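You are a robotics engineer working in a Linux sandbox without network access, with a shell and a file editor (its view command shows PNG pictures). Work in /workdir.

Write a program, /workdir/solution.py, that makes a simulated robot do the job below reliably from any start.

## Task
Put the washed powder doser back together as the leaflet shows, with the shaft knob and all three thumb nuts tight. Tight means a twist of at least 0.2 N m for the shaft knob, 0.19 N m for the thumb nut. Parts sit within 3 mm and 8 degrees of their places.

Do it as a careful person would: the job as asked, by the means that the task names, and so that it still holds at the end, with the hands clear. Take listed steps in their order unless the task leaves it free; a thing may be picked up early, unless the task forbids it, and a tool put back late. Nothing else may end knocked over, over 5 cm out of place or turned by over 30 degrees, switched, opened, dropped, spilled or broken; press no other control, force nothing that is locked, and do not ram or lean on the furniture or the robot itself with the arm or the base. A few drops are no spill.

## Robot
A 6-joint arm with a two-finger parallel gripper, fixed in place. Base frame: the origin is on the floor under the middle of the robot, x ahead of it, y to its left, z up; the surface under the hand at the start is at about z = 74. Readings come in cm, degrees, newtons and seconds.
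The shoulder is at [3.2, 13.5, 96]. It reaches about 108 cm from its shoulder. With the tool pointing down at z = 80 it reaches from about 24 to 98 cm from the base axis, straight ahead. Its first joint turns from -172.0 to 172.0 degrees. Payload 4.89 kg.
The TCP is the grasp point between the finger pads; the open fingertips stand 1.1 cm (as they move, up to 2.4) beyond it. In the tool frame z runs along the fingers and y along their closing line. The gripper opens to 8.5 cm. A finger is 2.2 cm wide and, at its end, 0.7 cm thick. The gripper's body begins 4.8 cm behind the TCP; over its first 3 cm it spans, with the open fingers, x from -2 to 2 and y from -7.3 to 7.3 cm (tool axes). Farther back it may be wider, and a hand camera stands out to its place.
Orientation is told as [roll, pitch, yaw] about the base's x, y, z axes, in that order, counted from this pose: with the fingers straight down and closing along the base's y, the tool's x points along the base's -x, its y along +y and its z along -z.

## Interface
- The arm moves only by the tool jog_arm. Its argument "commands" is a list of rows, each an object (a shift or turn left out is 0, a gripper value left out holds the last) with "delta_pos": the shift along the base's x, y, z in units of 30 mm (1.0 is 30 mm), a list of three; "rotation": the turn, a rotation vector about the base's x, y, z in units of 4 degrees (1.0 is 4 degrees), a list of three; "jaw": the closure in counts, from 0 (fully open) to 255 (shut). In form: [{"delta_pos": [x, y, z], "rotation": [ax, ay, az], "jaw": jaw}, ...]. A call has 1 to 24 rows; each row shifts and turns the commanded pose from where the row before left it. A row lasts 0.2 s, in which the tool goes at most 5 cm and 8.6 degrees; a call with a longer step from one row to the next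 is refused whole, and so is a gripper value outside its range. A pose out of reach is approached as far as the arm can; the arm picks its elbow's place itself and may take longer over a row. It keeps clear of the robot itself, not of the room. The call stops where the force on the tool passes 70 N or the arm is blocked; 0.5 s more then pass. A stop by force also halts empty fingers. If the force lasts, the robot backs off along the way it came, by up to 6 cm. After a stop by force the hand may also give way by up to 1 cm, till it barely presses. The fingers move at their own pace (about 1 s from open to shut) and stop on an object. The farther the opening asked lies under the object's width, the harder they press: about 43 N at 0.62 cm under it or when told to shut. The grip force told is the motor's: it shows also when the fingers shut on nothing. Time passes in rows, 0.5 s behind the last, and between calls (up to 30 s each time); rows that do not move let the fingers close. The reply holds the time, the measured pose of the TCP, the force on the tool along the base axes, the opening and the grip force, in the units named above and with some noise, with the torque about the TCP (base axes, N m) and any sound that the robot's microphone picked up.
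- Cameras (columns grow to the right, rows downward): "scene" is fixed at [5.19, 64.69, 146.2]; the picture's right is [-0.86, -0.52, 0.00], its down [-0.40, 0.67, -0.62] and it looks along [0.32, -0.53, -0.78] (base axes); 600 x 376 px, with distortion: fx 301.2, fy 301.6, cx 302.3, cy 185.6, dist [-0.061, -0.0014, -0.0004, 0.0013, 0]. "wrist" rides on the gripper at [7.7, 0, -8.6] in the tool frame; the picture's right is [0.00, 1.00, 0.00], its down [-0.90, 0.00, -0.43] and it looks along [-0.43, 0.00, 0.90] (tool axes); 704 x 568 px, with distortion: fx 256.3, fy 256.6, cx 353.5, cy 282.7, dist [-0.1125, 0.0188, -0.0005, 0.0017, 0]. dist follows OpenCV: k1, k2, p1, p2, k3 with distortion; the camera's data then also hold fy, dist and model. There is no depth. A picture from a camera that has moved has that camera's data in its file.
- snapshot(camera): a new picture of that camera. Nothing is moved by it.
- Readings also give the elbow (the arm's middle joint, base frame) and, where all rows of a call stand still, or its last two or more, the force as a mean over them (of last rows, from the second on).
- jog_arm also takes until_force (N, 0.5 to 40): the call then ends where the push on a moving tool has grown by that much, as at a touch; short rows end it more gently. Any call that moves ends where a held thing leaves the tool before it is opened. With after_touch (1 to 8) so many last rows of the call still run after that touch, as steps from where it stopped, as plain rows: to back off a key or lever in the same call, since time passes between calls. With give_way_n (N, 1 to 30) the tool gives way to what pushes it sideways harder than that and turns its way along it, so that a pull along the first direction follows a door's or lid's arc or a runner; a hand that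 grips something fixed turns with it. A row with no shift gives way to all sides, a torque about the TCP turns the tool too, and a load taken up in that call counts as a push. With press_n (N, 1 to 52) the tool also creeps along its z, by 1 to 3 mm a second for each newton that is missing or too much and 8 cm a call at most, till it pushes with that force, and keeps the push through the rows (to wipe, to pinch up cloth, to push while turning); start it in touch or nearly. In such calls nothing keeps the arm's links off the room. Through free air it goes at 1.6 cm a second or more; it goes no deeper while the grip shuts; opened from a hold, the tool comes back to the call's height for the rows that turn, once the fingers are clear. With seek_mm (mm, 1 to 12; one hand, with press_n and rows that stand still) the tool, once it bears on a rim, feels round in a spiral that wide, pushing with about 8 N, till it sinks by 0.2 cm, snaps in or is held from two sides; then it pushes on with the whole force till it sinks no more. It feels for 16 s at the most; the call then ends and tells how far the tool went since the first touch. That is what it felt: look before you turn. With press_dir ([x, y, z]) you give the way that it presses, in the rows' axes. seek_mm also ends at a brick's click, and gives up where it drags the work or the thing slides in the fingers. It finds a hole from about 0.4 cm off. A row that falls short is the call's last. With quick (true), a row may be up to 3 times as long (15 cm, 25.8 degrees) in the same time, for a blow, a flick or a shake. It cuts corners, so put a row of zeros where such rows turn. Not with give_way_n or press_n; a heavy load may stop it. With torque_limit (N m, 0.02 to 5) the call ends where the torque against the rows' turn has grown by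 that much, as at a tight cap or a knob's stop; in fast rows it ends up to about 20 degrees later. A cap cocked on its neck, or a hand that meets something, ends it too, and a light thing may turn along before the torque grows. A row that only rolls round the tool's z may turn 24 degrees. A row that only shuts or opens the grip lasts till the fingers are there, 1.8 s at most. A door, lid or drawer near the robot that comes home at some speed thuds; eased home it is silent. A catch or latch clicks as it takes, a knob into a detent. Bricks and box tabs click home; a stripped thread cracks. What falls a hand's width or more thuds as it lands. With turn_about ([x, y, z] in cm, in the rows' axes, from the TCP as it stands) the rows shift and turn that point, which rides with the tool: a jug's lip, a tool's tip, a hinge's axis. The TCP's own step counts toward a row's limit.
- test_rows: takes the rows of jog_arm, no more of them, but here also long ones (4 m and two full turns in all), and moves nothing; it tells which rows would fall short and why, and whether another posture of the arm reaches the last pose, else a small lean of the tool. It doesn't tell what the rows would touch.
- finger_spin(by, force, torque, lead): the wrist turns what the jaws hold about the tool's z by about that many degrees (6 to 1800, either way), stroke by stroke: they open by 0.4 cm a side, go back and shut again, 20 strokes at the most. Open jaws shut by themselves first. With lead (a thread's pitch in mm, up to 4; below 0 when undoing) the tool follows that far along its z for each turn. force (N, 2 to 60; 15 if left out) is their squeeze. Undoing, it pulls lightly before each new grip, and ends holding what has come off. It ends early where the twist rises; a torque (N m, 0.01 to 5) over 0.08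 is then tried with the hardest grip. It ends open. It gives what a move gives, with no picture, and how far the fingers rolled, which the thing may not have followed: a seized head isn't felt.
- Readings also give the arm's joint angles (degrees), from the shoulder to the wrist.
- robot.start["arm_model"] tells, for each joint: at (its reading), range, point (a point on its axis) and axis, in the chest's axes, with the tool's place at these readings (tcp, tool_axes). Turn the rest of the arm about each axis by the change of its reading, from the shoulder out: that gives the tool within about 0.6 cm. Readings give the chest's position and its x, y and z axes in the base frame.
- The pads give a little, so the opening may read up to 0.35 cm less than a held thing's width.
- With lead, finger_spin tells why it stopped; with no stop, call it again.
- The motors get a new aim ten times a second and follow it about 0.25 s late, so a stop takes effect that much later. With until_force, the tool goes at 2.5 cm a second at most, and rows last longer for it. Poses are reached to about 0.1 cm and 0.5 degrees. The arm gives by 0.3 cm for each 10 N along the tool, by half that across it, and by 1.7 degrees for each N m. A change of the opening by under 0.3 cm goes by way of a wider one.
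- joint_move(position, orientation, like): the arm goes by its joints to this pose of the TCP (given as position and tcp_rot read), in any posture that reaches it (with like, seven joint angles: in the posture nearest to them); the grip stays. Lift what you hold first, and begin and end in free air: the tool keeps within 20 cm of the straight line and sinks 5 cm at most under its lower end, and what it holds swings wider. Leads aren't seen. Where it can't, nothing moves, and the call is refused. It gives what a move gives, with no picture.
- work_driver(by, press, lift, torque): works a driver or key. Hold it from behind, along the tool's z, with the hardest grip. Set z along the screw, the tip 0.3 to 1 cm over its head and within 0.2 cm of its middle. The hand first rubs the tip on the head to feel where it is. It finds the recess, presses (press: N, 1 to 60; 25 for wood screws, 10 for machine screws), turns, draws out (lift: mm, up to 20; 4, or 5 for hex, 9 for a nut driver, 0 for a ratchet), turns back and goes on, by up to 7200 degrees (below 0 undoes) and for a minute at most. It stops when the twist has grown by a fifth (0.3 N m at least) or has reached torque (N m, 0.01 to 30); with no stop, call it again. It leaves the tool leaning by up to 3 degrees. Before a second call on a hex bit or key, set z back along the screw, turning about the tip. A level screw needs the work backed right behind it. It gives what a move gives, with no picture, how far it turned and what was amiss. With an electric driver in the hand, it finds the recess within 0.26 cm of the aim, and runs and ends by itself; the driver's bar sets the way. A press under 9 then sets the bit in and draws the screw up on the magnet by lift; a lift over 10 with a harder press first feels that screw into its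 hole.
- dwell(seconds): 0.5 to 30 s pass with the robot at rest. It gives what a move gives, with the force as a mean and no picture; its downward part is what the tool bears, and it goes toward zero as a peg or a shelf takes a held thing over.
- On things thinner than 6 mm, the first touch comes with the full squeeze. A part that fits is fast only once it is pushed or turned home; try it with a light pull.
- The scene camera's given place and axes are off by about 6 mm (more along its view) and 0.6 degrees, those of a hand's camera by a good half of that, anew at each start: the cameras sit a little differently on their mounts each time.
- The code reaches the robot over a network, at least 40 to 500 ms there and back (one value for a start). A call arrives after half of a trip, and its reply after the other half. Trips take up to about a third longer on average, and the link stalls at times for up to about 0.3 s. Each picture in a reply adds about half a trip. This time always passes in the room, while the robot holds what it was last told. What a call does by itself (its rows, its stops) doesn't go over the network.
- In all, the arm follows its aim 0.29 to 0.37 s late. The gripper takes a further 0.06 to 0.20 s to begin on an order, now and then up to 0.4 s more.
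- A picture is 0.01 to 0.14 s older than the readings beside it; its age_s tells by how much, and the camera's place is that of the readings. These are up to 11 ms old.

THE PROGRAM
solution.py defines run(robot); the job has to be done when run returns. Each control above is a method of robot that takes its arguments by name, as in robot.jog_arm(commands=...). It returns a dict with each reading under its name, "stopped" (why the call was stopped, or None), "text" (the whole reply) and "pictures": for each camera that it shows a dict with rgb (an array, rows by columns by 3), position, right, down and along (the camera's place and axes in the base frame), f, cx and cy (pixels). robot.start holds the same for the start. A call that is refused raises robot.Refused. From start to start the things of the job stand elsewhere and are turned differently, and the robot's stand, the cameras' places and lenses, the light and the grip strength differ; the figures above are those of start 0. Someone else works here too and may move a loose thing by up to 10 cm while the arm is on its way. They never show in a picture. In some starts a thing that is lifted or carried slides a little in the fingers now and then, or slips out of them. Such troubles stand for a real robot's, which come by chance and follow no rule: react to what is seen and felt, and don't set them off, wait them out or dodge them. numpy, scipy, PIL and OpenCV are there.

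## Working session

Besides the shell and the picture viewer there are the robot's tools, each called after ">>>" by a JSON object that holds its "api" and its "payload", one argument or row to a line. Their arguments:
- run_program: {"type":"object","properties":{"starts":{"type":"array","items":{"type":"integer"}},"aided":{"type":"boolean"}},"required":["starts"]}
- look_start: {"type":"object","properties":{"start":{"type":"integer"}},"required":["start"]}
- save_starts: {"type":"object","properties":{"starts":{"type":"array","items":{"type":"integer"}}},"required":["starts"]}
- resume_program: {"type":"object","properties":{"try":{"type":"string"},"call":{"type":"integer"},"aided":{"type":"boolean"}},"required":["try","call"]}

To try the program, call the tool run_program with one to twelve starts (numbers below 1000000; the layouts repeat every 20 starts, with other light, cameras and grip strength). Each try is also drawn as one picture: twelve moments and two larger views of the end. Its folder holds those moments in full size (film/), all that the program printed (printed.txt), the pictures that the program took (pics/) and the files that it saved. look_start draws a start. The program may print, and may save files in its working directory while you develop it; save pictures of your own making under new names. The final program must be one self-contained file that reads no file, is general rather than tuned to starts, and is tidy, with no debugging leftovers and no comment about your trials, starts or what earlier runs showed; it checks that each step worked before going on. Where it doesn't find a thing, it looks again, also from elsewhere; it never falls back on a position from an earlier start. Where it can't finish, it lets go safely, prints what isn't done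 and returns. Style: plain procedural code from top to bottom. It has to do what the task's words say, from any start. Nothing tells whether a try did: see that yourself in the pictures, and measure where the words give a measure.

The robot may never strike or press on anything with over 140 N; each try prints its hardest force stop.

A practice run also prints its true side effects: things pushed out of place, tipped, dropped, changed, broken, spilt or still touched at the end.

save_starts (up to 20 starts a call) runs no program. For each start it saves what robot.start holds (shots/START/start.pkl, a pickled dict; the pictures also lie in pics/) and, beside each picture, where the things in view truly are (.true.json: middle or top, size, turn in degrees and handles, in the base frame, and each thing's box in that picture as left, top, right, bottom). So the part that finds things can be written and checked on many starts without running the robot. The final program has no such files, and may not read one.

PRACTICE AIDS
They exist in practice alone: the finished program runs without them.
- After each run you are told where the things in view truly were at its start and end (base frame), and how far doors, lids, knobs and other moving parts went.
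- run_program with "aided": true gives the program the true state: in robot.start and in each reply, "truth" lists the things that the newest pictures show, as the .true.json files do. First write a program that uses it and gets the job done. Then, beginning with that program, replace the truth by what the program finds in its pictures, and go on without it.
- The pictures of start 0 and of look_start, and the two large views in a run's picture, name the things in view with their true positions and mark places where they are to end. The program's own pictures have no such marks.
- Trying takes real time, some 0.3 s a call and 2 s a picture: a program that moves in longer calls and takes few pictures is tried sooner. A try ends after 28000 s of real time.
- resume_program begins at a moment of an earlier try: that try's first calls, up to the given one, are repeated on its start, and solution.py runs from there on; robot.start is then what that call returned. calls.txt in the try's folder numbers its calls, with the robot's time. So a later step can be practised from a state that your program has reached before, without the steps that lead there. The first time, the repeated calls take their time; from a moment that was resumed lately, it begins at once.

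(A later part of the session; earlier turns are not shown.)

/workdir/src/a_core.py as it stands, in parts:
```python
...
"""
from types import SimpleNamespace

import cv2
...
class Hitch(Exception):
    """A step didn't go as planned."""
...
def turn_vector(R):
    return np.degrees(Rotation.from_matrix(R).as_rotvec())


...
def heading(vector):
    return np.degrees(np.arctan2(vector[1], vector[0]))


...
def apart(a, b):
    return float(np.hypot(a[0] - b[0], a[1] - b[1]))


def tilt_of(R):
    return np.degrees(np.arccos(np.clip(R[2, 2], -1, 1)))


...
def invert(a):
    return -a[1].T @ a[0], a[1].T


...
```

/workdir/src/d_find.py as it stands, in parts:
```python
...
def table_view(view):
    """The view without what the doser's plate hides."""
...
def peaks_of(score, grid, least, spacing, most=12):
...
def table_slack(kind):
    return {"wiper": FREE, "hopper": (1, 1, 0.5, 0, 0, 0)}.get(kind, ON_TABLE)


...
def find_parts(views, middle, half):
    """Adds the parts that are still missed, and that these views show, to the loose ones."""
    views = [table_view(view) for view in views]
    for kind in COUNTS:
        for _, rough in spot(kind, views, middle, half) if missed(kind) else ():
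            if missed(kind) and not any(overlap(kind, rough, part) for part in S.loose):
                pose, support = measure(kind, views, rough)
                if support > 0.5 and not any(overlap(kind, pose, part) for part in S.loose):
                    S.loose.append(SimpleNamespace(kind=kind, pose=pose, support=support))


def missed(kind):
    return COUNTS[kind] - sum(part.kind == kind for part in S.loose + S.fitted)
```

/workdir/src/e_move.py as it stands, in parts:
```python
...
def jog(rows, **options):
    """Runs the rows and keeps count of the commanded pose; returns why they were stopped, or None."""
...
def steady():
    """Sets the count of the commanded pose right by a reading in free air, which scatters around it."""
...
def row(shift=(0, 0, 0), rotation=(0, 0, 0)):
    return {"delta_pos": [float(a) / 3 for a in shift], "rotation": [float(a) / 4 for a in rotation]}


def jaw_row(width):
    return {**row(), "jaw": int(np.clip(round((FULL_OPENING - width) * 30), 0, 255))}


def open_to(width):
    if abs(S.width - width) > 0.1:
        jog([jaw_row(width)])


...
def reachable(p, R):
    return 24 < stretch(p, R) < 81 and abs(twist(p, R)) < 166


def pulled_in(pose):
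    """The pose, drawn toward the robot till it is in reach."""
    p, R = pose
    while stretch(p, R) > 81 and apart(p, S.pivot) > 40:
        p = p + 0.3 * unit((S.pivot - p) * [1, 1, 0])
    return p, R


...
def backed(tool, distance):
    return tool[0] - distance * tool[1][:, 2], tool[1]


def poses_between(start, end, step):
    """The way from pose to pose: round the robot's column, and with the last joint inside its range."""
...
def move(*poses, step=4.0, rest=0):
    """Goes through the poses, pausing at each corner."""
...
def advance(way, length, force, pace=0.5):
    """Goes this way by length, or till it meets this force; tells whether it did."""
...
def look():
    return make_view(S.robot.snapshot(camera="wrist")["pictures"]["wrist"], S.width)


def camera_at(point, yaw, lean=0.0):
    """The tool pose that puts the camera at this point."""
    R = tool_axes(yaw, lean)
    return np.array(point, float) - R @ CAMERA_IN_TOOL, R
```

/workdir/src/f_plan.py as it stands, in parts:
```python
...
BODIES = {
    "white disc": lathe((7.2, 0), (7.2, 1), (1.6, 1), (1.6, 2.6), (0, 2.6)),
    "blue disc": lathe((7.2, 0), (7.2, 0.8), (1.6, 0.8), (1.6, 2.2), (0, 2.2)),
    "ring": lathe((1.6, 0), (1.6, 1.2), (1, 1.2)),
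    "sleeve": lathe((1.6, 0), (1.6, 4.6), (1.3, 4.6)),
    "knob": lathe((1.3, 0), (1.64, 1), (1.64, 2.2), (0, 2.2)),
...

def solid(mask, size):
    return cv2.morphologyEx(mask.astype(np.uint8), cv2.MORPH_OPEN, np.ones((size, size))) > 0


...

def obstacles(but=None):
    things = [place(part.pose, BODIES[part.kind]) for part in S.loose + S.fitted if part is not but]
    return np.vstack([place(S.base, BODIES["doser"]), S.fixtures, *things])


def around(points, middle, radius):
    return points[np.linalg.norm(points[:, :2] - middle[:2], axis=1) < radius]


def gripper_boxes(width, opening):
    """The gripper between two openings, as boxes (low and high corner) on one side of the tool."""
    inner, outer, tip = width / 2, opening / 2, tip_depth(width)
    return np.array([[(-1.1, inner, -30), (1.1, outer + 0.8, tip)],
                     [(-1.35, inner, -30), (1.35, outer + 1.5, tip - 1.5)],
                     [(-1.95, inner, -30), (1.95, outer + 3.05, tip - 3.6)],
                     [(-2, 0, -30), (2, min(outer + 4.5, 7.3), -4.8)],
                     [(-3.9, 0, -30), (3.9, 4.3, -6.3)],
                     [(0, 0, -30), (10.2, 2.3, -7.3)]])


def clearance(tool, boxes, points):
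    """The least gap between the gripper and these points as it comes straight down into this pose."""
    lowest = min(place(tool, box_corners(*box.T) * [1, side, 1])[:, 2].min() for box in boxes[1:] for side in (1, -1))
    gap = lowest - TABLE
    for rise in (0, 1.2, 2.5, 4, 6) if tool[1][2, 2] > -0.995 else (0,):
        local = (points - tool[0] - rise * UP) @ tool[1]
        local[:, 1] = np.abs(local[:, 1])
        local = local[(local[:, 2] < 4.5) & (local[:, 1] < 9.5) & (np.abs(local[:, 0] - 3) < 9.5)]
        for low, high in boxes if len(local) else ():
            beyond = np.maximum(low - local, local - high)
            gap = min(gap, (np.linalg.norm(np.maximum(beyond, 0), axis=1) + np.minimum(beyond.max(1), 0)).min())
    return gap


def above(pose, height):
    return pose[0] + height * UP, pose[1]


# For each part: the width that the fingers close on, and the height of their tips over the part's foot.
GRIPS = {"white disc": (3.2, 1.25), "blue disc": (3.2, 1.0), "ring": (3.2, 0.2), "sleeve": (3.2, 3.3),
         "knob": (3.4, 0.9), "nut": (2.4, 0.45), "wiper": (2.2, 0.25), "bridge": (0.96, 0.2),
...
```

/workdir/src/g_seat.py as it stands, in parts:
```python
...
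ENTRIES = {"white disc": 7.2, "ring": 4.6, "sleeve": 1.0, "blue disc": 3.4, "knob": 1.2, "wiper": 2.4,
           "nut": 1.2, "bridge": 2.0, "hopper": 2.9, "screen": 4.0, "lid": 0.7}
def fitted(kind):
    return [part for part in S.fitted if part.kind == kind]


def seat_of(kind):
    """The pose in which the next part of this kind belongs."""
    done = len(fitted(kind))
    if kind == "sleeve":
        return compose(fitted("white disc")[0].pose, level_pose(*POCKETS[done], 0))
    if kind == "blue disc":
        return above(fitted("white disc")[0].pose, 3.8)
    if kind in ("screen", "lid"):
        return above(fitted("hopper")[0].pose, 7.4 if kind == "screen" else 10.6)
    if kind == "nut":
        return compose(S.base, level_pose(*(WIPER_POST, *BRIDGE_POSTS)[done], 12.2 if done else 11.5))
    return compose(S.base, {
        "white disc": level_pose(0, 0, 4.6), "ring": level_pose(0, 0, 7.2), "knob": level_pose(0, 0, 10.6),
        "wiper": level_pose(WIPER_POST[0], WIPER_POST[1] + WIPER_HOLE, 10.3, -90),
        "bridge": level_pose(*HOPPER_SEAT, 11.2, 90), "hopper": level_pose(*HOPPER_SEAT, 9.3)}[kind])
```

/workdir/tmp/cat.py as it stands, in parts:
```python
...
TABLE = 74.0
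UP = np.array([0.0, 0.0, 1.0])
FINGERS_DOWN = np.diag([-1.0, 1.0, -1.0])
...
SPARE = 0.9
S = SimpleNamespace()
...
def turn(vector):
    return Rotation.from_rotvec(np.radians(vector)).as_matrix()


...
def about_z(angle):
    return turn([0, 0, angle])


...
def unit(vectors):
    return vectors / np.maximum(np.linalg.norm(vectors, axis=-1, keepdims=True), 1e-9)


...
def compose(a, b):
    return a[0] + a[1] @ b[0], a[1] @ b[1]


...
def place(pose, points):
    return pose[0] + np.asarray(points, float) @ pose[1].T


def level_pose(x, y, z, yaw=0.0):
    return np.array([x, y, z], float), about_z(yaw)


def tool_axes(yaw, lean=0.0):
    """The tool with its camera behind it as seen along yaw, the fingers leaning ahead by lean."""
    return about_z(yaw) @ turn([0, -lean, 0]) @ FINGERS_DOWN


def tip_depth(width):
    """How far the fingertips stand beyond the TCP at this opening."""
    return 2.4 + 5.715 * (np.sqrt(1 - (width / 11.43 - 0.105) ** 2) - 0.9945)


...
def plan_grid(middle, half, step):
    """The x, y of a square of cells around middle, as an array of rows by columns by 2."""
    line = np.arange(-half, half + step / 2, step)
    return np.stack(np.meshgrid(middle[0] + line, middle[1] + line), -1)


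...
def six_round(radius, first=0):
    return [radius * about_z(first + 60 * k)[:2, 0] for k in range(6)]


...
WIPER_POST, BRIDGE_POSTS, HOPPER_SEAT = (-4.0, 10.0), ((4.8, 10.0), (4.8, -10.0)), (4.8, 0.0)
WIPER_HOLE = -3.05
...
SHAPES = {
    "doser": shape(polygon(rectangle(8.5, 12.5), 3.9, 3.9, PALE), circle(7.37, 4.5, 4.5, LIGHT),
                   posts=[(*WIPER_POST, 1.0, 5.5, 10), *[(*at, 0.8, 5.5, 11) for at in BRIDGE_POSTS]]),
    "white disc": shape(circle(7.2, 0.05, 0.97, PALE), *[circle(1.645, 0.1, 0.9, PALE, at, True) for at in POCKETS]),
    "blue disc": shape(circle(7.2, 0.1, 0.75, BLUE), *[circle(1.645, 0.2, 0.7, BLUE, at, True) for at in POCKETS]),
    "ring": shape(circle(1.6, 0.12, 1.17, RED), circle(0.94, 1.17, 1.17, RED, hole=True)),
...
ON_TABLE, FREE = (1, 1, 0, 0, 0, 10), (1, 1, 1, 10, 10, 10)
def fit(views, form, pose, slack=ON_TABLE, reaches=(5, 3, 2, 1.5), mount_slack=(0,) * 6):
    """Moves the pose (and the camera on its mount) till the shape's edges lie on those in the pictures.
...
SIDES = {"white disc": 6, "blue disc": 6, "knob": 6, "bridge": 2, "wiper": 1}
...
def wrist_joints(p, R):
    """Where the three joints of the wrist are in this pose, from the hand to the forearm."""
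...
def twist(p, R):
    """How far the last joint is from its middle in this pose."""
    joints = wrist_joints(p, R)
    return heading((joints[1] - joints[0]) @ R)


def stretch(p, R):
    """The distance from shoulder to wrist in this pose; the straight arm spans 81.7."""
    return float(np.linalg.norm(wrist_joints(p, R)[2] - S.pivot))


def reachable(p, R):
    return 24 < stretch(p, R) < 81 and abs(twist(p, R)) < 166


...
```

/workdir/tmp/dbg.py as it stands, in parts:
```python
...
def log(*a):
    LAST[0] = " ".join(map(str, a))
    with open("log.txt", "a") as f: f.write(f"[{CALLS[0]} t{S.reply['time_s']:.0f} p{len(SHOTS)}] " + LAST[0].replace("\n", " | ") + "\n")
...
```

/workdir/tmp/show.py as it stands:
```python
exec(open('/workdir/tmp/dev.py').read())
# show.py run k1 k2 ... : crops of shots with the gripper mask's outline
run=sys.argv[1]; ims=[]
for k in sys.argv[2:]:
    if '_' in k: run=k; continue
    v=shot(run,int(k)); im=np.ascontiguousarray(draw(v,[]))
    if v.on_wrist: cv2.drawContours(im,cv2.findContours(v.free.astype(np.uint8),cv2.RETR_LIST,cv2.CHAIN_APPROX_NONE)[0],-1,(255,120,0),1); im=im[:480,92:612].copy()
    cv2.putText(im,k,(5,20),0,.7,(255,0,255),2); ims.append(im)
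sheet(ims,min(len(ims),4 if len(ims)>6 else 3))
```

```bash
cd /workdir; python3 - <<'P'
s=open('src/f_plan.py').read()
a=s.index('def obstacles(')
s=s[:a]+'''def obstacles(but=None):
    things = [place(part.pose, BODIES[part.kind]) for part in S.loose + S.fitted if part is not but]
    return np.vstack([place(S.base, BODIES["doser"]), S.fixtures, *things])


def surroundings(points, middle, lowest=TABLE):
    """The obstacles that the gripper can meet near middle, and the tall ones that the wrist can meet."""
    near = (np.linalg.norm(points[:, :2] - middle[:2], axis=1) < 26) & (points[:, 2] > lowest)
    return points[near], points[points[:, 2] > TABLE + 4][::3]


def gripper_boxes(width, opening):
    """The gripper between two openings, as boxes (low and high corner) on one side of the tool."""
    inner, outer, tip = width / 2, opening / 2, tip_depth(width)
    return np.array([[(-1.1, inner, -30), (1.1, outer + 0.8, tip)],
                     [(-1.35, inner, -30), (1.35, outer + 1.5, tip - 1.5)],
                     [(-1.95, inner, -30), (1.95, outer + 3.05, tip - 3.6)],
                     [(-2, 0, -30), (2, min(outer + 4.5, 7.3), -4.8)],
                     [(-3.9, 0, -30), (3.9, 4.3, -6.3)],
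                     [(0, 0, -30), (10.2, 2.3, -7.3)]])


def box_feet(tool, boxes):
    """The lowest level of each box."""
    up = tool[1][2]
    return tool[0][2] + (boxes[:, :, ::2] * up[::2]).min(1).sum(1) - abs(up[1]) * boxes[:, 1, 1]


def clearance(tool, boxes, scene):
    """The least gap around gripper and wrist as they come into this pose, from above or along the fingers."""
    points, tall = scene
    feet = box_feet(tool, boxes) - TABLE
    gap = min(feet[1:].min(), np.inf if feet[0] > 0.1 else -2)
    for joint in wrist_joints(*tool):
        gap = min(gap, joint[2] - TABLE - 7, np.linalg.norm(tall - joint, axis=1).min() - 7)
    for rise in (0, 1.2, 2.5, 4, 6) if tool[1][2, 2] > -0.995 else (0,):
        local = (points - tool[0] - rise * UP) @ tool[1]
        local[:, 1] = np.abs(local[:, 1])
        local = local[(local[:, 2] < 4.5) & (local[:, 1] < 9.5) & (np.abs(local[:, 0] - 3) < 9.5)]
        for low, high in boxes if len(local) else ():
            beyond = np.maximum(low - local, local - high)
            gap = min(gap, (np.linalg.norm(np.maximum(beyond, 0), axis=1) + np.minimum(beyond.max(1), 0)).min())
    return gap


def ease(tool, grip, spare, scene, enough, headroom):
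    """How well the gripper fits into this pose, opened by spare: up to enough, and below 0 where it touches."""
    if not (reachable(*tool) and reachable(*above(tool, headroom))):
        return -np.inf
    gap = clearance(tool, gripper_boxes(grip.width, grip.width + spare), scene)
    return min(gap, enough) + 3 * min(gap - 0.1, 0)


def best_of(options):
    """The option whose first item is the greatest."""
    return max(options, key=lambda option: option[0], default=(-np.inf, None))


# ---------------------------------------------------------------- choosing a grip

# For each part: the width that the fingers close on, and the height of their tips over the part's foot.
GRIPS = {"white disc": (3.2, 1.25), "blue disc": (3.2, 1.0), "ring": (3.2, 0.2), "sleeve": (3.2, 3.3),
         "knob": (3.4, 0.9), "nut": (2.4, 0.45), "wiper": (2.2, 0.25), "bridge": (0.96, 0.2),
         "hopper": (0.45, 8.8), "screen": (1.36, 1.3), "lid": (2.1, 1.35)}
SCREWED = ("knob", "nut")
LEANS = (0, -12, 12, -24, 24, -36, 36)


def grip_spots(kind):
    """Where on a part the fingers may close: x, y, the tool's yaw, and what speaks against it."""
    yaws = range(0, 360, 60 if kind == "knob" else 15)
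    if kind == "bridge":
        return [(0, y, yaw, 0) for y in (-1.72, 1.72) for yaw in (0, 180)]
    if kind == "wiper":
        return [(x, 0, yaw, 0.05 * abs(x + 1)) for x in (-2, -1, 0, 1, 2, 3) for yaw in (0, 180)]
    if kind == "hopper":
        return [(*about_z(yaw)[:2, 1] * side, yaw, 0) for yaw in yaws for side in (-4.38, 4.38)]
    return [(*about_z(yaw)[:2, 0] * off, yaw, 0.3 * abs(off)) for yaw in yaws
            for off in ((0,) if kind in SCREWED else (0, -0.55, 0.55))]


def upright_grips(kind, leans):
    """The grips on a standing part: the tool's pose in its frame, the width, and what speaks against each."""
    width, height = GRIPS[kind]
    for lean in leans:
        edge = 0.7 * np.clip(lean / 25, -1, 1)
        z = height + (1.1 - abs(edge)) * np.sin(np.radians(abs(lean)))
        for x, y, yaw, cost in grip_spots(kind):
            R = tool_axes(yaw, lean)
            yield SimpleNamespace(pose=(np.array([x, y, z]) - R @ (edge, 0, tip_depth(width)), R),
                                  width=width, cost=cost + 0.008 * abs(lean))


def ranked(part, grips):
    """The grips that the part can be taken with where it lies, the best first, each with its rating."""
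    scene, options, best = surroundings(obstacles(part), part.pose[0], TABLE + 0.1), [], -np.inf
    for grip in grips:
        if 0.75 - grip.cost > best - 0.4:
            tool = compose(part.pose, grip.pose)
            rating = ease(tool, grip, SPARE, scene, 0.75, 6) - grip.cost - 0.0005 * abs(twist(*tool))
            options, best = options + [(rating, grip)], max(best, rating)
    return sorted([option for option in options if option[0] > -2], key=lambda option: -option[0])


def seat_scene(seat, but=None):
    return surroundings(obstacles(but), seat[0], seat[0][2] - 1.5)


def plan_setting(kind, grip, seat, scene):
    """The best of the ways in which a part that is held in this grip sits alike on its seat: rating and pose."""
    options, count = [], 24 if kind == "knob" else SIDES.get(kind, 24)
    for k in range(count):
        pose = compose(seat, level_pose(0, 0, 0, 360 * k / count))
        tool = compose(pose, grip.pose)
        rating = ease(tool, grip, 0.55, scene, 0.5, ENTRIES[kind] + 1)
        options.append((rating - 0.0005 * abs(twist(*tool) - 160 * (kind in SCREWED)), pose))
    return best_of(options)


def plan_grip(part, seat):
    """The grip with the most room both where a standing part is and at its seat: its rating and the grip."""
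    scene, best = seat_scene(seat, part), (-np.inf, None)
    for rating, grip in ranked(part, upright_grips(part.kind, (0,) if part.kind in SCREWED else LEANS)):
        if rating + 0.4 < best[0]:
            break
        best = best_of([best, (rating + plan_setting(part.kind, grip, seat, scene)[0], grip)])
    return best


def way_out(part):
    """The least level shift that takes a part clear of what hangs over it."""
    body, (points, _) = place(part.pose, BODIES[part.kind]), surroundings(obstacles(part), part.pose[0])
    beside = cKDTree(points)
    overhead = cKDTree(points[points[:, 2] > body[:, 2].max() + 0.3][:, :2].reshape(-1, 2))
    room = min(0.3, beside.query(body)[0].min()) - 0.05
    for length in np.arange(0, 9, 0.75):
        for way in [about_z(angle)[:, 0] for angle in range(0, 360, 20)] if length else [0 * UP]:
            if overhead.query((body + length * way)[:, :2], distance_upper_bound=0.55)[0].min() > 0.55 and all(
                    beside.query(body + t * way, distance_upper_bound=1)[0].min() > room
                    for t in np.arange(0.4, length + 0.4, 0.4)):
                return length * way
    return 0 * UP


'''
open('src/f_plan.py','w').write(s)

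s=open('src/g_seat.py').read()
s=s.replace('''        return above(fitted("hopper")[0].pose, 7.4 if kind == "screen" else 10.6)
    if kind == "nut":
        return compose(S.base, level_pose(*(WIPER_POST, *BRIDGE_POSTS)[done], 12.2 if done else 11.5))
    return compose(S.base, {
        "white disc": level_pose(0, 0, 4.6), "ring": level_pose(0, 0, 7.2), "knob": level_pose(0, 0, 10.6),
        "wiper": level_pose(WIPER_POST[0], WIPER_POST[1] + WIPER_HOLE, 10.3, -90),
        "bridge": level_pose(*HOPPER_SEAT, 11.2, 90), "hopper": level_pose(*HOPPER_SEAT, 9.3)}[kind])
''','''        return above(fitted("hopper")[0].pose, 7.3 if kind == "screen" else 10.6)
    if kind == "nut":
        return within_reach(compose(S.base, level_pose(*(WIPER_POST, *BRIDGE_POSTS)[done], 12.2 if done else 11.7)))
    if kind == "knob":
        return within_reach(compose(S.base, level_pose(0, 0, 10.6)))
    return compose(S.base, {
        "white disc": level_pose(0, 0, 4.6), "ring": level_pose(0, 0, 7.2),
        "wiper": level_pose(WIPER_POST[0], WIPER_POST[1] + WIPER_HOLE, 10.5, -90),
        "bridge": level_pose(*HOPPER_SEAT, 11.2, 90), "hopper": level_pose(*HOPPER_SEAT, 9.4)}[kind])
''')
s=s.replace('''def seat_of(kind):''','''def within_reach(seat):
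    """The seat of a knob or nut, leaned toward the robot as far as the arm needs to work along its axis."""
    axis = unit(np.cross(seat[0] - S.pivot, UP))
    for lean in np.arange(0, 12, 0.5):
        pose = seat[0] + 0.8 * (UP - turn(lean * axis) @ UP), turn(lean * axis) @ seat[1]
        if stretch(*above(compose(pose, (3 * UP, FINGERS_DOWN)), 2.3)) < 80.9:
            break
    return pose


def seat_of(kind):''')
open('src/g_seat.py','w').write(s)
P
cat runs/012_start*/log.txt | grep -A3 "put \(hopper\|screen\|lid\)" | grep -v steady | head -0; for r in runs/012_start*; do grep -v steady $r/log.txt | awk '/put (hopper|screen|lid|wiper)/{p=1} /CHECKPOINT/{p=0} p' | cut -c1-130; done | head -120
```

```text
[44 t107 p19] put wiper 0.46 [ 61.43 -23.34  84.3 ]
[46 t111 p20] in hand [-0.07  -0.031  0.09 ] [-0.   -0.86 -0.54] 0.8 70 w 2.23
[48 t116 p20] lowered True [ 0.04 -0.05  0.27] [-1.5  0.6  0.1] [0.05, 0.04, -0.02]
[50 t118 p21] pushed True [ 0.02 -0.06  0.15] [-0.7  0.2  0.3] [0.0, 0.0, 0.01]
[54 t122 p23] seated [ 0.07 -0.01  0.1 ] [0. 0. 0.] 0.84 110
[280 t577 p56] put hopper 0.5 [ 62.74 -34.48  83.3 ]
[282 t581 p57] in hand [-0.026 -0.038  0.067] [-0.   -0.07 -0.01] 0.91 61 w 0.37
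[284 t586 p57] lowered True [-0.01  0.09  0.11] [-0.4 -0.5  0.3] [-0.01, -0.02, 0.0]
[288 t590 p59] seated [-0.04  0.08  0.11] [ 0.  0. -0.] 0.72 102
[299 t606 p62] put screen 0.5 [ 62.74 -34.48  90.7 ]
[301 t611 p63] in hand [ 0.087  0.012 -0.081] [-0.   -0.77  0.04] 0.85 40 w 1.34
[303 t617 p63] lowered True [ 0.01 -0.07 -0.02] [-0.2 -0.2 -0.2] [0.02, 0.02, 0.01]
[307 t621 p65] seated [-0.25  0.08 -0.21] [0. 0. 0.] 0.3 56
[318 t637 p68] put lid 0.5 [ 62.74 -34.48  93.9 ]
[320 t642 p69] in hand [ 0.022  0.002 -0.014] [-0.   -0.03  0.  ] 0.95 44 w 2.14
[322 t646 p69] lowered True [-0.04 -0.01  0.1 ] [-0.7  0.5  1.1] [0.0, 0.02, -0.02]
[326 t650 p71] seated [-0.07  0.02  0.06] [ 0.  0. -0.] 1.0 57
[45 t120 p19] put wiper 0.46 [ 61.48 -16.33  84.3 ]
[48 t129 p20] in hand [ 0.024 -0.032  0.237] [ 0.    0.86 -0.11] 0.86 66 w 2.19
[50 t134 p20] lowered True [0.04 0.04 0.43] [-1.   1.5  0.3] [-0.01, -0.05, 0.05]
[52 t136 p21] pushed True [0.06 0.01 0.3 ] [-2.7  1.   1.5] [0.1, 0.01, 0.09]
[53 t148 p21] seek [-0.24  0.16  0.2 ] [-0.1 -0.4  1.6] time_s: 148.5 | position: [61.25, -16.2, 87.12] | tcp_rot: [-1.4, -2.5, 41
[57 t153 p23] seated [0.06 0.07 0.08] [ 0.    0.   -0.16] 0.86 110
[212 t513 p48] put hopper 0.5 [ 62.79 -27.47  83.3 ]
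[214 t518 p49] in hand [-0.005  0.012  0.031] [-0.   -0.01 -0.  ] 0.63 60 w 0.41
[216 t523 p49] lowered True [-0.   -0.05  0.13] [0.  0.4 0.7] [-0.03, 0.02, -0.01]
[220 t528 p51] seated [-0.01 -0.12  0.11] [ 0.  0. -0.] 0.66 94
[231 t546 p54] put screen 0.5 [ 62.79 -27.47  90.7 ]
[233 t550 p55] in hand [ 0.055 -0.005 -0.002] [ 0.   -1.31  0.03] 0.81 38 w 1.35
[235 t556 p55] lowered True [ 0.    0.   -0.02] [ 0.7 -0.8  0.5] [-0.08, 0.01, 0.0]
[239 t560 p57] seated [-0.1   0.01 -0.23] [0. 0. 0.] 0.33 55
[250 t579 p60] put lid 0.5 [ 62.79 -27.47  93.9 ]
[252 t584 p61] in hand [ 0.005 -0.001  0.003] [ 0.   -0.17 -0.  ] 1.0 42 w 2.18
[254 t588 p61] lowered True [ 0.04 -0.01  0.1 ] [-0.1 -0.4  0.2] [-0.01, -0.02, 0.01]
[258 t593 p63] seated [ 0.04 -0.07  0.07] [ 0.  0. -0.] 1.0 56
[45 t113 p19] put wiper 0.45 [ 57.99 -26.88  84.3 ]
[47 t117 p20] in hand [-0.078  0.015  0.229] [-0.   -1.46  0.1 ] 0.76 76 w 2.23
[49 t121 p20] lowered True [-0.01  0.02  0.27] [-2.7 -0.9 -1.6] [0.0, 0.09, 0.03]
[51 t124 p21] pushed False [-0.01 -0.05 -0.22] [-5.6 -1.5  9.7] [0.25, -0.1, 0.13]
[55 t128 p23] seated [-0.03 -0.03 -0.38] [0.   0.   0.14] 0.89 110
[286 t609 p56] put hopper 0.5 [ 59.29 -38.01  83.3 ]
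[288 t612 p57] in hand [ 0.059 -0.017 -0.014] [0.   0.22 0.01] 0.7 61 w 0.4
[290 t618 p57] lowered True [ 0.04 -0.07 -0.03] [0.6 0.3 1. ] [0.02, -0.02, 0.01]
[294 t622 p59] seated [-0.02 -0.02  0.12] [ 0.  0. -0.] 0.72 93
[305 t638 p62] put screen 0.5 [ 59.29 -38.01  90.7 ]
[307 t644 p63] in hand [ 0.077  0.015 -0.027] [-0.   -1.21  0.04] 0.85 39 w 1.41
[309 t650 p63] lowered True [ 0.09 -0.13 -0.01] [-0.2 -1.  -0.2] [-0.03, 0.02, 0.0]
[313 t654 p65] seated [-0.19  0.16 -0.32] [0. 0. 0.] 0.18 57
[324 t670 p68] put lid 0.5 [ 59.29 -38.01  93.9 ]
[326 t676 p69] in hand [0.021 0.011 0.027] [ 0.   -0.25  0.  ] 1.0 42 w 2.16
[328 t679 p69] lowered True [-0.04  0.01  0.1 ] [ 1.4 -0.5  0.3] [0.01, 0.02, 0.0]
[332 t684 p71] seated [-0.01  0.03  0.07] [ 0.  0. -0.] 1.0 57
[45 t109 p19] put wiper 0.45 [50.04 21.93 84.3 ]
[47 t114 p20] in hand [-0.046 -0.054  0.121] [-0.    0.11  0.39] 0.74 68 w 2.24
[49 t118 p20] lowered True [-0.02  0.05  0.3 ] [-3.6 -3.7  0.3] [-0.06, 0.1, 0.11]
[51 t121 p21] pushed True [-0.   -0.02  0.18] [-0.4 -0.1  2.2] [0.04, 0.02, -0.01]
[55 t125 p23] seated [-0.01  0.02 -0.31] [0.   0.   0.12] 0.86 110
[285 t597 p56] put hopper 0.5 [58.84 14.97 83.3 ]
[287 t601 p57] in hand [0.04  0.029 0.076] [ 0.    0.28 -0.01] 0.71 60 w 0.44
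[289 t604 p57] lowered True [-0.   -0.48  2.93] [ 0.3 -1.   0.5] [-0.01, -0.02, -0.04]
[291 t606 p58] pushed True [ 0.12 -0.53  2.94] [ 1.1 -0.1  0.9] [0.01, -0.14, -0.05]
[292 t613 p58] seek [ 0.16 -0.3   0.06] [0.5 0.8 0.9] time_s: 613.3 | position: [58.98, 10.28, 94.58] | tcp_rot: [1.5, 1.0, 0.7] |
[296 t617 p60] seated [-0.02 -0.07  0.13] [ 0.  0. -0.] 0.67 91
[307 t633 p63] put screen 0.5 [58.84 14.97 90.7 ]
[309 t638 p64] in hand [0.072 0.011 0.042] [ 0.   -0.46 -0.02] 0.74 39 w 1.38
[311 t644 p64] lowered True [ 0.05 -0.12  0.  ] [-0.1  0.8 -0.4] [-0.03, -0.02, -0.05]
[315 t648 p66] seated [ 0.32  0.   -0.23] [0. 0. 0.] 0.28 51
[326 t664 p69] put lid 0.5 [58.84 14.97 93.9 ]
[328 t670 p70] in hand [ 0.012 -0.004  0.003] [-0.    0.22 -0.  ] 1.0 41 w 2.16
[330 t674 p70] lowered True [ 0.06 -0.05  0.13] [ 0.7 -0.1  0.3] [-0.03, -0.04, -0.06]
[334 t677 p72] seated [ 0.11 -0.07  0.05] [ 0.  0. -0.] 1.0 55
[45 t129 p19] put wiper 0.38 [ 54.37 -23.43  84.3 ]
[46 t131 p19] EXC Traceback (most recent call last): |   File "solution.py", line 1230, in run |     try: _run(Spy(robot)) |      
[45 t115 p19] put wiper 0.46 [ 50.84 -26.95  84.3 ]
[47 t119 p20] in hand [-0.046 -0.064  0.022] [ 0.   -0.74 -0.08] 0.86 67 w 2.21
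[49 t124 p20] lowered True [0.08 0.   0.09] [-0.7  0.2 -0.7] [-0.02, 0.01, 0.0]
[53 t128 p22] seated [-0.03 -0.01 -0.08] [ 0.    0.   -0.05] 0.84 110
[283 t619 p55] put hopper 0.5 [ 52.14 -38.08  83.3 ]
[285 t622 p56] in hand [0.033 0.034 0.087] [ 0.    0.21 -0.  ] 0.62 60 w 0.41
[287 t628 p56] lowered True [-0.02 -0.05  0.18] [-0.2 -0.2 -0.9] [-0.07, 0.02, 0.03]
[291 t632 p58] seated [-0.   -0.05  0.15] [ 0.  0. -0.] 0.59 94
[302 t649 p61] put screen 0.5 [ 52.14 -38.08  90.7 ]
[304 t654 p62] in hand [0.082 0.088 0.052] [ 0.   -0.37  0.  ] 0.16 36 w 0.02
[306 t661 p62] lowered False [-0.01 -0.02 -0.56] [0.2 0.2 0. ] [-0.01, 0.0, 0.0]
[310 t665 p64] seated [-0.04  0.37 -0.35] [0. 0. 0.] 0.27 54
[321 t682 p67] put lid 0.5 [ 52.14 -38.08  93.9 ]
[323 t686 p68] in hand [ 0.023 -0.001 -0.033] [0.   0.11 0.01] 1.0 43 w 2.23
[325 t690 p68] lowered True [-0.01  0.01  0.07] [ 0.4 -0.3 -0.1] [-0.06, -0.01, 0.01]
[329 t694 p70] seated [-0.08 -0.01  0.08] [ 0.  0. -0.] 1.0 56
```

```bash
cd /workdir; OMP_NUM_THREADS=1 python3 tmp/show.py 012_start1 61 65 012_start13 57 012_start4 66 012_start9 64 012_start1 26 2>&1 | tail -3; ls -d runs/012_start1*
```

```text
runs/012_start1
runs/012_start13
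runs/012_start15
```

View /workdir/tmp/v.png

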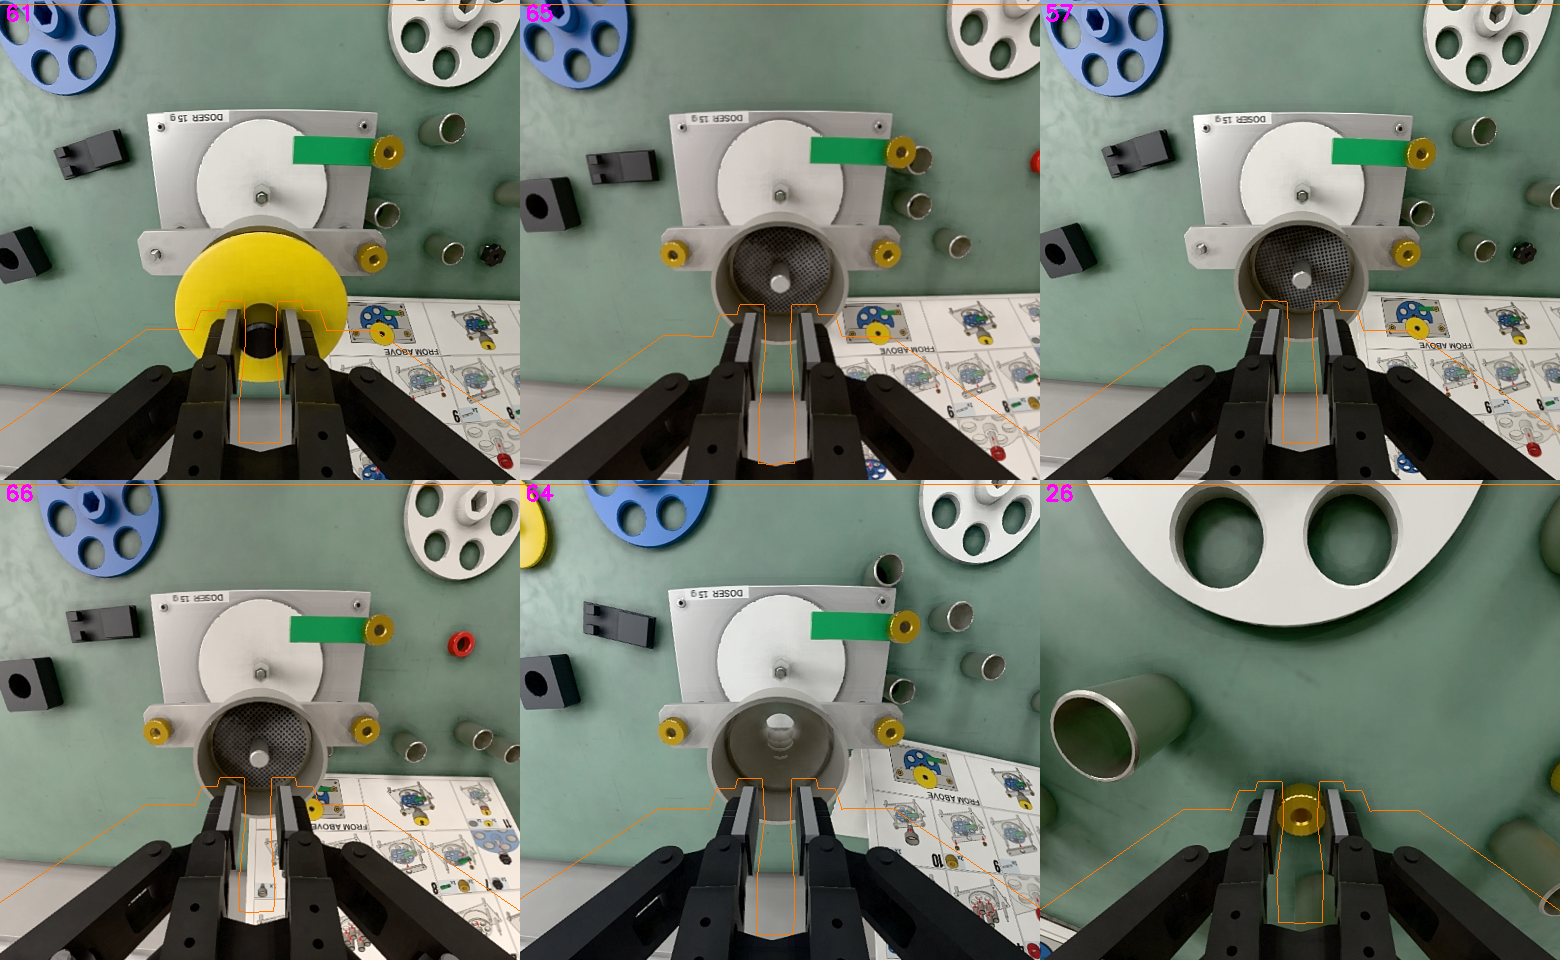

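```bash
cd /workdir; sed -i 's/return 24 < stretch(p, R) < 81/return 19 < stretch(p, R) < 81/' src/e_move.py
cat > src/h_hand.py <<'P'
# ---------------------------------------------------------------- getting about

def hang(R):
    """How far the gripper or what it holds reaches under the TCP."""
    depth = -box_feet((0 * UP, R), gripper_boxes(0, S.width)).min()
    if S.held is None:
        return depth
    return max(depth, -(place(invert(S.grip.pose), BODIES[S.held.kind]) @ R[2]).min())


def go(*poses, step=4.0):
    """Goes through the poses and comes to rest in free air."""
    move(*poses, step=min(step, 2.5) if S.held else step, rest=2)
    steady()


def travel(goal):
    """Goes to the goal over the top of everything on the table."""
    start, corners = S.aim, []
    if apart(S.p, goal[0]) > 1.5 or np.linalg.norm(turn_vector(goal[1] @ S.R.T)) > 8:
        top = max([TABLE + 13.2] + [place(part.pose, BODIES[part.kind])[:, 2].max() for part in S.fitted + S.loose])
        least = top + 1.5 + max(hang(R) for _, R in poses_between(start, goal, 50))
        boxes, points = gripper_boxes(0, S.width), obstacles()
        tall = points[points[:, 2] > TABLE + 10]
        for height in np.arange(least, max(least, TABLE + 32) + 4, 4):
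            ends = [pulled_in(above(pose, max(0, height - pose[0][2]))) for pose in (start, goal)]
            if all(clearance(pose, boxes, surroundings(tall, pose[0])) > 1 for pose in poses_between(*ends, 4)[1:-1]):
                break
        corners = [pose for pose, end in zip(ends, (start, goal)) if pose[0][2] > end[0][2] + 0.3]
    go(*corners, goal)


def shoot(point, yaw, lean=0.0):
    """A picture with the camera at this point, or as near to it as reach and room allow."""
    p, R = camera_at(point, yaw, lean)
    outward = unit((p - S.pivot) * [1, 1, 0])
    p = p + outward * max(0, 32 - apart(p - 24.2 * R[:, 2], S.pivot))
    pose, points = pulled_in((p, R)), obstacles()
    excess = twist(*pose) - np.clip(twist(*pose), -160, 160)
    pose = pose[0], pose[1] @ about_z(excess)
    while clearance(pose, gripper_boxes(0, S.width), surroundings(points, pose[0])) < 1.5:
        pose = pulled_in(above(pose, 2))
    travel(pose)
    return look()


def views_around(point, height, sides=(-110, 0, 110)):
    """Pictures of this point from several sides, counted from the robot's."""
    yaws = [heading(point - S.pivot) + side for side in sides]
    return [shoot(point + about_z(yaw) @ (-0.45 * height, 0, height), yaw) for yaw in yaws]


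# ---------------------------------------------------------------- taking and leaving a part

def remeasure(part, views):
    """Measures a loose part anew; False if the last view doesn't show it where it was."""
    if place(part.pose, BODIES[part.kind])[:, 2].max() < TABLE + 3.5:
        views = [table_view(view) for view in views]
    form = form_of(part.kind, part.pose)
    pose = fit(views, form, part.pose, part.slack, (7, 4, 2.5, 1.5))[0]
    support = fit(views[-1:], form, pose, np.divide(part.slack, 20), (1.5,))[2]
    log("remeasure", part.kind, (pose[0] - part.pose[0]).round(2), turn_vector(pose[1] @ part.pose[1].T).round(1), round(support, 2))  #DBG
    if support > 0.35:
        part.pose = pose
    return support > 0.35


def depth_in(kind, grip):
    """How far the gripper has to draw back from this grip till the fingers are clear of the part."""
    local = place(invert(grip.pose), BODIES[kind])
    return tip_depth(grip.width) - local[np.abs(local[:, 0]) < 1.5, 2].min()


def holding():
    return S.held is not None and 0.45 * S.grip.width < S.width < S.grip.width + 0.6


def let_go(spare):
    """Opens a little and draws the fingers back from the held part."""
    open_to(max(S.width, S.grip.width) + spare)
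    distance = depth_in(S.held.kind, S.grip) + 1
    S.held = None
    clear = pulled_in(backed(S.aim, distance))
    go(clear, pulled_in(above(clear, max(1, 7 - distance))), step=1.5)


def take(part, grip):
    """Grips a loose part and lifts it clear."""
    kind, views, clear = part.kind, [], depth_in(part.kind, grip)
    log("take", kind, part.pose[0].round(1), "tilt", round(tilt_of(part.pose[1])), "grip", grip.pose[0].round(2), round(grip.width, 2), "lean", round(tilt_of(compose(part.pose, grip.pose)[1] @ FINGERS_DOWN)))  #DBG
    S.focus = part.pose[0]
    if part.slack == FREE:
        views = views_around(part.pose[0], 20, (-70, 70))
    for way_there, distance in ((travel, clear + 10), (go, clear + 2.5)):
        way_there(pulled_in(backed(compose(part.pose, grip.pose), distance)))
        open_to(grip.width + SPARE)
        views.append(look())
        if not remeasure(part, views):
            S.loose = without(S.loose, part)
            raise Hitch("it isn't where it was")
    tool = compose(part.pose, grip.pose)
    go(backed(tool, clear + 0.6))
    way = tool[1][:, 2]
    advance(way, (tool[0] - S.aim[0]) @ way, 6)
    log("down", (S.p - tool[0]).round(2), S.force)  #DBG
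    S.held, S.grip, S.loose = part, SimpleNamespace(**vars(grip)), without(S.loose, part)
    if (tool[0] - S.p) @ way > 0.4:
        let_go(SPARE)
        raise Hitch("the fingers met something on their way down")
    jog([jaw_row(0)])
    jog([row()] * 2)
    log("shut", S.width, S.reply["finger_force"], (S.p - tool[0]).round(2), S.force)  #DBG
    if not holding():
        let_go(SPARE)
        raise Hitch("the fingers didn't close on it")
    view = look()
    if part.slack != FREE and standing(part.pose):
        remeasure(part, [view])
    S.grip.pose = compose(invert(part.pose), view.tool)
    log("grip", (S.grip.pose[0] - grip.pose[0]).round(2), turn_vector(S.grip.pose[1] @ grip.pose[1].T).round(1))  #DBG
    shift = way_out(part)
    if shift.any():
        log("way out", shift.round(1))  #DBG
        advance(UP, 0.3, 15)
        advance(unit(shift), np.linalg.norm(shift), 12)
    if advance(UP, 3.5, 15) and holding():
        let_go(SPARE)
        raise Hitch("it is caught under something")
    if not holding():
        raise Hitch("it slipped out of the fingers")


def lay_down(pose):
    """Sets the held part down on the table in this pose."""
    part, tool = S.held, laying_pose(pose, S.grip)
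    S.focus = None
    travel(above(tool, 3))
    if not holding():
        raise Hitch("it slipped out of the fingers")
    advance(-UP, 3.1, 4, 0.3)
    log("laid", part.kind, pose[0].round(1), "tilt", round(tilt_of(pose[1])), (S.p - tool[0]).round(2), S.width)  #DBG
    part.pose, part.slack, S.focus = pose, table_slack(part.kind), pose[0]
    S.loose.append(part)
    let_go(SPARE)


P
cat > src/g_turn.py <<'P'
# ---------------------------------------------------------------- righting a part, or bringing it within reach

# The heights on a round part's axis at which it can be gripped when it lies.
WAISTS = {"sleeve": (3.5, 2.3), "ring": (0.6,), "nut": (1.0,), "knob": (1.5,), "hopper": (10.2,)}


def laying_pose(pose, grip):
    """The tool's pose for setting a part down in this pose, with the fingertips just off the table."""
    tool = compose(pose, grip.pose)
    return above(tool, max(0, TABLE + 0.2 - box_feet(tool, gripper_boxes(grip.width, grip.width))[0]))


def rising_axes(kind, R):
    """The axes of a lying part of which one should be turned upward next."""
    if kind == "wiper":
        return [R[:, 2] if abs(R[2, 0]) > 0.7 else -R[:, 0]]
    if kind not in WAISTS:
        return []
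    if R[2, 2] < -0.7:
        return [R @ about_z(yaw)[:, 0] for yaw in range(0, 360, 30)]
    return [R[:, 2], -R[:, 2]] if kind in EITHER_WAY_UP else [R[:, 2]]


def lying_grips(kind, pose, tipping):
    """The grips across a lying part, each with the lie in which it is set down: a quarter turn on, or the same."""
    for axis in rising_axes(kind, pose[1]):
        closing = unit(np.cross(axis, UP))
        top, across = np.cross(closing, axis), closing @ pose[1]
        lie = turn(closing * (np.degrees(np.arccos(axis[2])) - (0 if tipping else 90))) @ pose[1]
        if kind == "wiper":
            width = 2.2 * abs(across[1]) + 1.2 * abs(across[2])
            points = [(x, 0, 0.6) for x in ((-1, 1) if abs(pose[1][2, 0]) > 0.7 else (-2.2,))]
            lie = about_z(heading(lie[:, 0])) @ turn(LIES[kind][0]) if lie[2, 2] > 0.9 else lie
        else:
            width, sides = GRIPS[kind][0], (-4.44, 4.44) if kind == "hopper" else (0,)
            heights = [HEIGHTS[kind] - z if axis @ pose[1][:, 2] < -0.5 else z for z in WAISTS[kind]]
            points = [z * UP + side * across for z in heights for side in sides]
        for lean, side, point, edge, depth in product((35, 42, 49, 56) if tipping else (0, -20, 20, -40, 40), (1, -1),
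                                                      points, (0, -0.6, 0.6), (1.2, 0.7, 0.35)):
            fingers = turn(-lean * closing) @ -top
            R = np.c_[np.cross(side * closing, fingers), side * closing, fingers]
            tool = place(pose, point) - R @ (edge, 0, tip_depth(width) - depth), R
            grip = SimpleNamespace(pose=compose(invert(pose), tool), width=width, lie=lie)
            laid = resting(kind, lie, (0, 0))
            laying = laying_pose(laid, grip)
            fall = laying[0][2] - compose(laid, grip.pose)[0][2]
            room = box_feet(laying, gripper_boxes(width, width + SPARE))[1:].min() - TABLE
            grip.cost = 0.3 * abs(edge) + 0.4 * (1.2 - depth) + fall + (0 if tipping else 0.9 + 0.004 * abs(lean))
            if room > 0.6:
                yield grip


def free_spots(points, near):
    """Places on the table with room around them, well within reach."""
    grid = plan_grid(S.pivot, 78, 3)
    reach = np.linalg.norm(grid - S.pivot[:2], axis=-1)
    usable = np.all([S.table.find_simplex(grid + edge) >= 0 for edge in six_round(9)], 0) & (reach > 40) & (reach < 76)
    room = cKDTree(points[:, :2]).query(grid)[0]
    score = usable * (10 + np.minimum(room, 14) - 0.05 * np.linalg.norm(grid - near[:2], axis=-1))
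    return [np.r_[grid[cell], TABLE] for _, cell in peaks_of(score, grid, 0, 10, 4)]


def plan_laying(part, grip, lie):
    """Where to set a part down in this lie so that it is easy to take again: the rating and its pose."""
    points, options, best = obstacles(part), [], (-np.inf, None)
    beside = cKDTree(points[:, :2])
    for rank, spot in enumerate(free_spots(points, part.pose[0])):
        scene = surroundings(points, spot)
        for yaw in range(0, 360, 30):
            pose = resting(part.kind, about_z(yaw) @ lie, spot)
            tool, room = laying_pose(pose, grip), beside.query(place(pose, BODIES[part.kind])[:, :2])[0].min()
            options.append((ease(tool, grip, SPARE, scene, 0.5, 4) + min(room - 2, 0)
                            - 0.02 * rank - 0.0005 * abs(twist(*tool)), pose))
    for rating, pose in sorted(options, key=lambda option: -option[0]):
        if rating < best[0] + 0.25:
            break
        if not standing(normalised(part.kind, pose)):
            laid = SimpleNamespace(kind=part.kind, pose=pose)
            grips = sorted(lying_grips(part.kind, pose, True), key=lambda grip: grip.cost)
            rating += best_of(ranked(laid, grips, points))[0] - 0.75 + min([grip.cost for grip in grips] + [2])
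        best = best_of([best, (rating, normalised(part.kind, pose))])
    return best


def plan_detour(part):
    """How to set a part down elsewhere, nearer to standing if it lies: the rating, the grip and the new pose."""
    if standing(part.pose):
        grips = list(upright_grips(part.kind, LEANS + (-48, 48)))
    else:
        grips = [*lying_grips(part.kind, part.pose, True), *lying_grips(part.kind, part.pose, False)]
    best = -np.inf, None, None
    for rating, grip in ranked(part, sorted(grips, key=lambda grip: grip.cost), obstacles(part))[:8]:
        if rating + 0.2 < best[0]:
            break
        laying, pose = plan_laying(part, grip, grip.lie)
        best = best_of([best, (rating + laying, grip, pose)])
    return best


P
python3 - <<'P'
s=open('/workdir/src/f_plan.py').read()
s=s.replace('''                                  width=width, cost=cost + 0.008 * abs(lean))''','''                                  width=width, cost=cost + 0.008 * abs(lean), lie=turn(LIES[kind][0]))''')
s=s.replace('''def ranked(part, grips):''','''def ranked(part, grips, points):''')
s=s.replace("surroundings(obstacles(part), part.pose[0], TABLE + 0.1), [], -np.inf","surroundings(points, part.pose[0], TABLE + 0.1), [], -np.inf")
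s=s.replace('''    scene, best = seat_scene(seat, part), (-np.inf, None)
    for rating, grip in ranked(part, upright_grips(part.kind, (0,) if part.kind in SCREWED else LEANS)):
''','''    scene, best = seat_scene(seat, part), (-np.inf, None)
    for rating, grip in ranked(part, upright_grips(part.kind, (0,) if part.kind in SCREWED else LEANS), obstacles(part)):
''')
s=s.replace('''

def solid(mask''','''HEIGHTS = {kind: body[:, 2].max() for kind, body in BODIES.items()}
EITHER_WAY_UP = ("sleeve", "ring", "bridge")

# The ways in which a part can lie on the table, as turns from upright; the first is its usual one.
LIES = {**{kind: [(0, 0, 0)] for kind in BODIES},
        **{kind: [(0, 0, 0), (0, 90, 0)] for kind in ("sleeve", "ring")},
        **{kind: [(0, 0, 0), (0, 90, 0), (0, 180, 0)] for kind in ("nut", "knob")},
        "hopper": [(0, 0, 0), (0, 90, 0), (0, 180, 0)],
        "wiper": [(0, -14, 0), (52, 0, 0), (-52, 0, 0), (90, 0, 0), (-90, 0, 0), (180, 0, 0), (0, 90, 0)]}


def resting(kind, R, at, level=TABLE):
    """The pose of a part that is turned like this and rests on the level, its middle over at."""
    body = BODIES[kind] @ R.T
    return np.r_[at[:2] - (body.min(0) + body.max(0))[:2] / 2, level - body[:, 2].min()], R


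def standing(pose):
    return tilt_of(pose[1]) < 30


def normalised(kind, pose):
    """The same pose, told with the right side up where the part has none."""
    if kind in EITHER_WAY_UP and pose[1][2, 2] < -0.1:
        return compose(pose, (HEIGHTS[kind] * UP, turn([180, 0, 0])))
    return pose


def form_of(kind, pose):
    return SHAPES[kind]


def without(parts, part):
    return [other for other in parts if other is not part]


def solid(mask''',1)
open('/workdir/src/f_plan.py','w').write(s)
s=open('/workdir/src/a_core.py').read()
s=s.replace("from types import SimpleNamespace\n","from itertools import product\nfrom types import SimpleNamespace\n")
open('/workdir/src/a_core.py','w').write(s)
s=open('/workdir/src/d_find.py').read()
s=s.replace("SimpleNamespace(kind=kind, pose=pose, support=support)","SimpleNamespace(kind=kind, pose=pose, slack=table_slack(kind))")
s=s.replace("for part in S.loose + S.fitted)\n","for part in S.loose + S.fitted + [S.held] if part)\n")
open('/workdir/src/d_find.py','w').write(s)
P
sed -n 1,60p src/f_plan.py | tail -35
```

```text
    "hopper": lathe((1.6, 0), (1.6, 2.9), (2, 2.9), (4.6, 7), (4.6, 11.3), (4.3, 11.3)),
    "screen": lathe((4.2, 0), (4.2, 0.5), (0.7, 0.5), (0.7, 3), (0, 3)),
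    "lid": lathe((4.7, 0), (4.7, 1), (1.05, 1), (1.05, 3.1), (0, 3.1)),
    "doser": np.vstack([
        block((-8.5, 8.5), (-12.5, 12.5), (3.6, 4)), lathe((7.4, 4.5), (0.9, 4.5), (0.9, 10.4), (0.4, 11.6)),
        lathe((1, 4), (1, 10.3), (0.4, 12.7), at=WIPER_POST),
        *[lathe((0.8, 4), (0.8, 11.2), (0.4, 11.2), (0.4, 13.2), at=at) for at in BRIDGE_POSTS],
        *[lathe((0.9, 0), (0.9, 3.5), at=at) for at in rectangle(7.2, 11.2)]]),
}
HEIGHTS = {kind: body[:, 2].max() for kind, body in BODIES.items()}
EITHER_WAY_UP = ("sleeve", "ring", "bridge")

# The ways in which a part can lie on the table, as turns from upright; the first is its usual one.
LIES = {**{kind: [(0, 0, 0)] for kind in BODIES},
        **{kind: [(0, 0, 0), (0, 90, 0)] for kind in ("sleeve", "ring")},
        **{kind: [(0, 0, 0), (0, 90, 0), (0, 180, 0)] for kind in ("nut", "knob")},
        "hopper": [(0, 0, 0), (0, 90, 0), (0, 180, 0)],
        "wiper": [(0, -14, 0), (52, 0, 0), (-52, 0, 0), (90, 0, 0), (-90, 0, 0), (180, 0, 0), (0, 90, 0)]}


def resting(kind, R, at, level=TABLE):
    """The pose of a part that is turned like this and rests on the level, its middle over at."""
    body = BODIES[kind] @ R.T
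    return np.r_[at[:2] - (body.min(0) + body.max(0))[:2] / 2, level - body[:, 2].min()], R


def standing(pose):
    return tilt_of(pose[1]) < 30


def normalised(kind, pose):
    """The same pose, told with the right side up where the part has none."""
    if kind in EITHER_WAY_UP and pose[1][2, 2] < -0.1:
        return compose(pose, (HEIGHTS[kind] * UP, turn([180, 0, 0])))
    return pose
```

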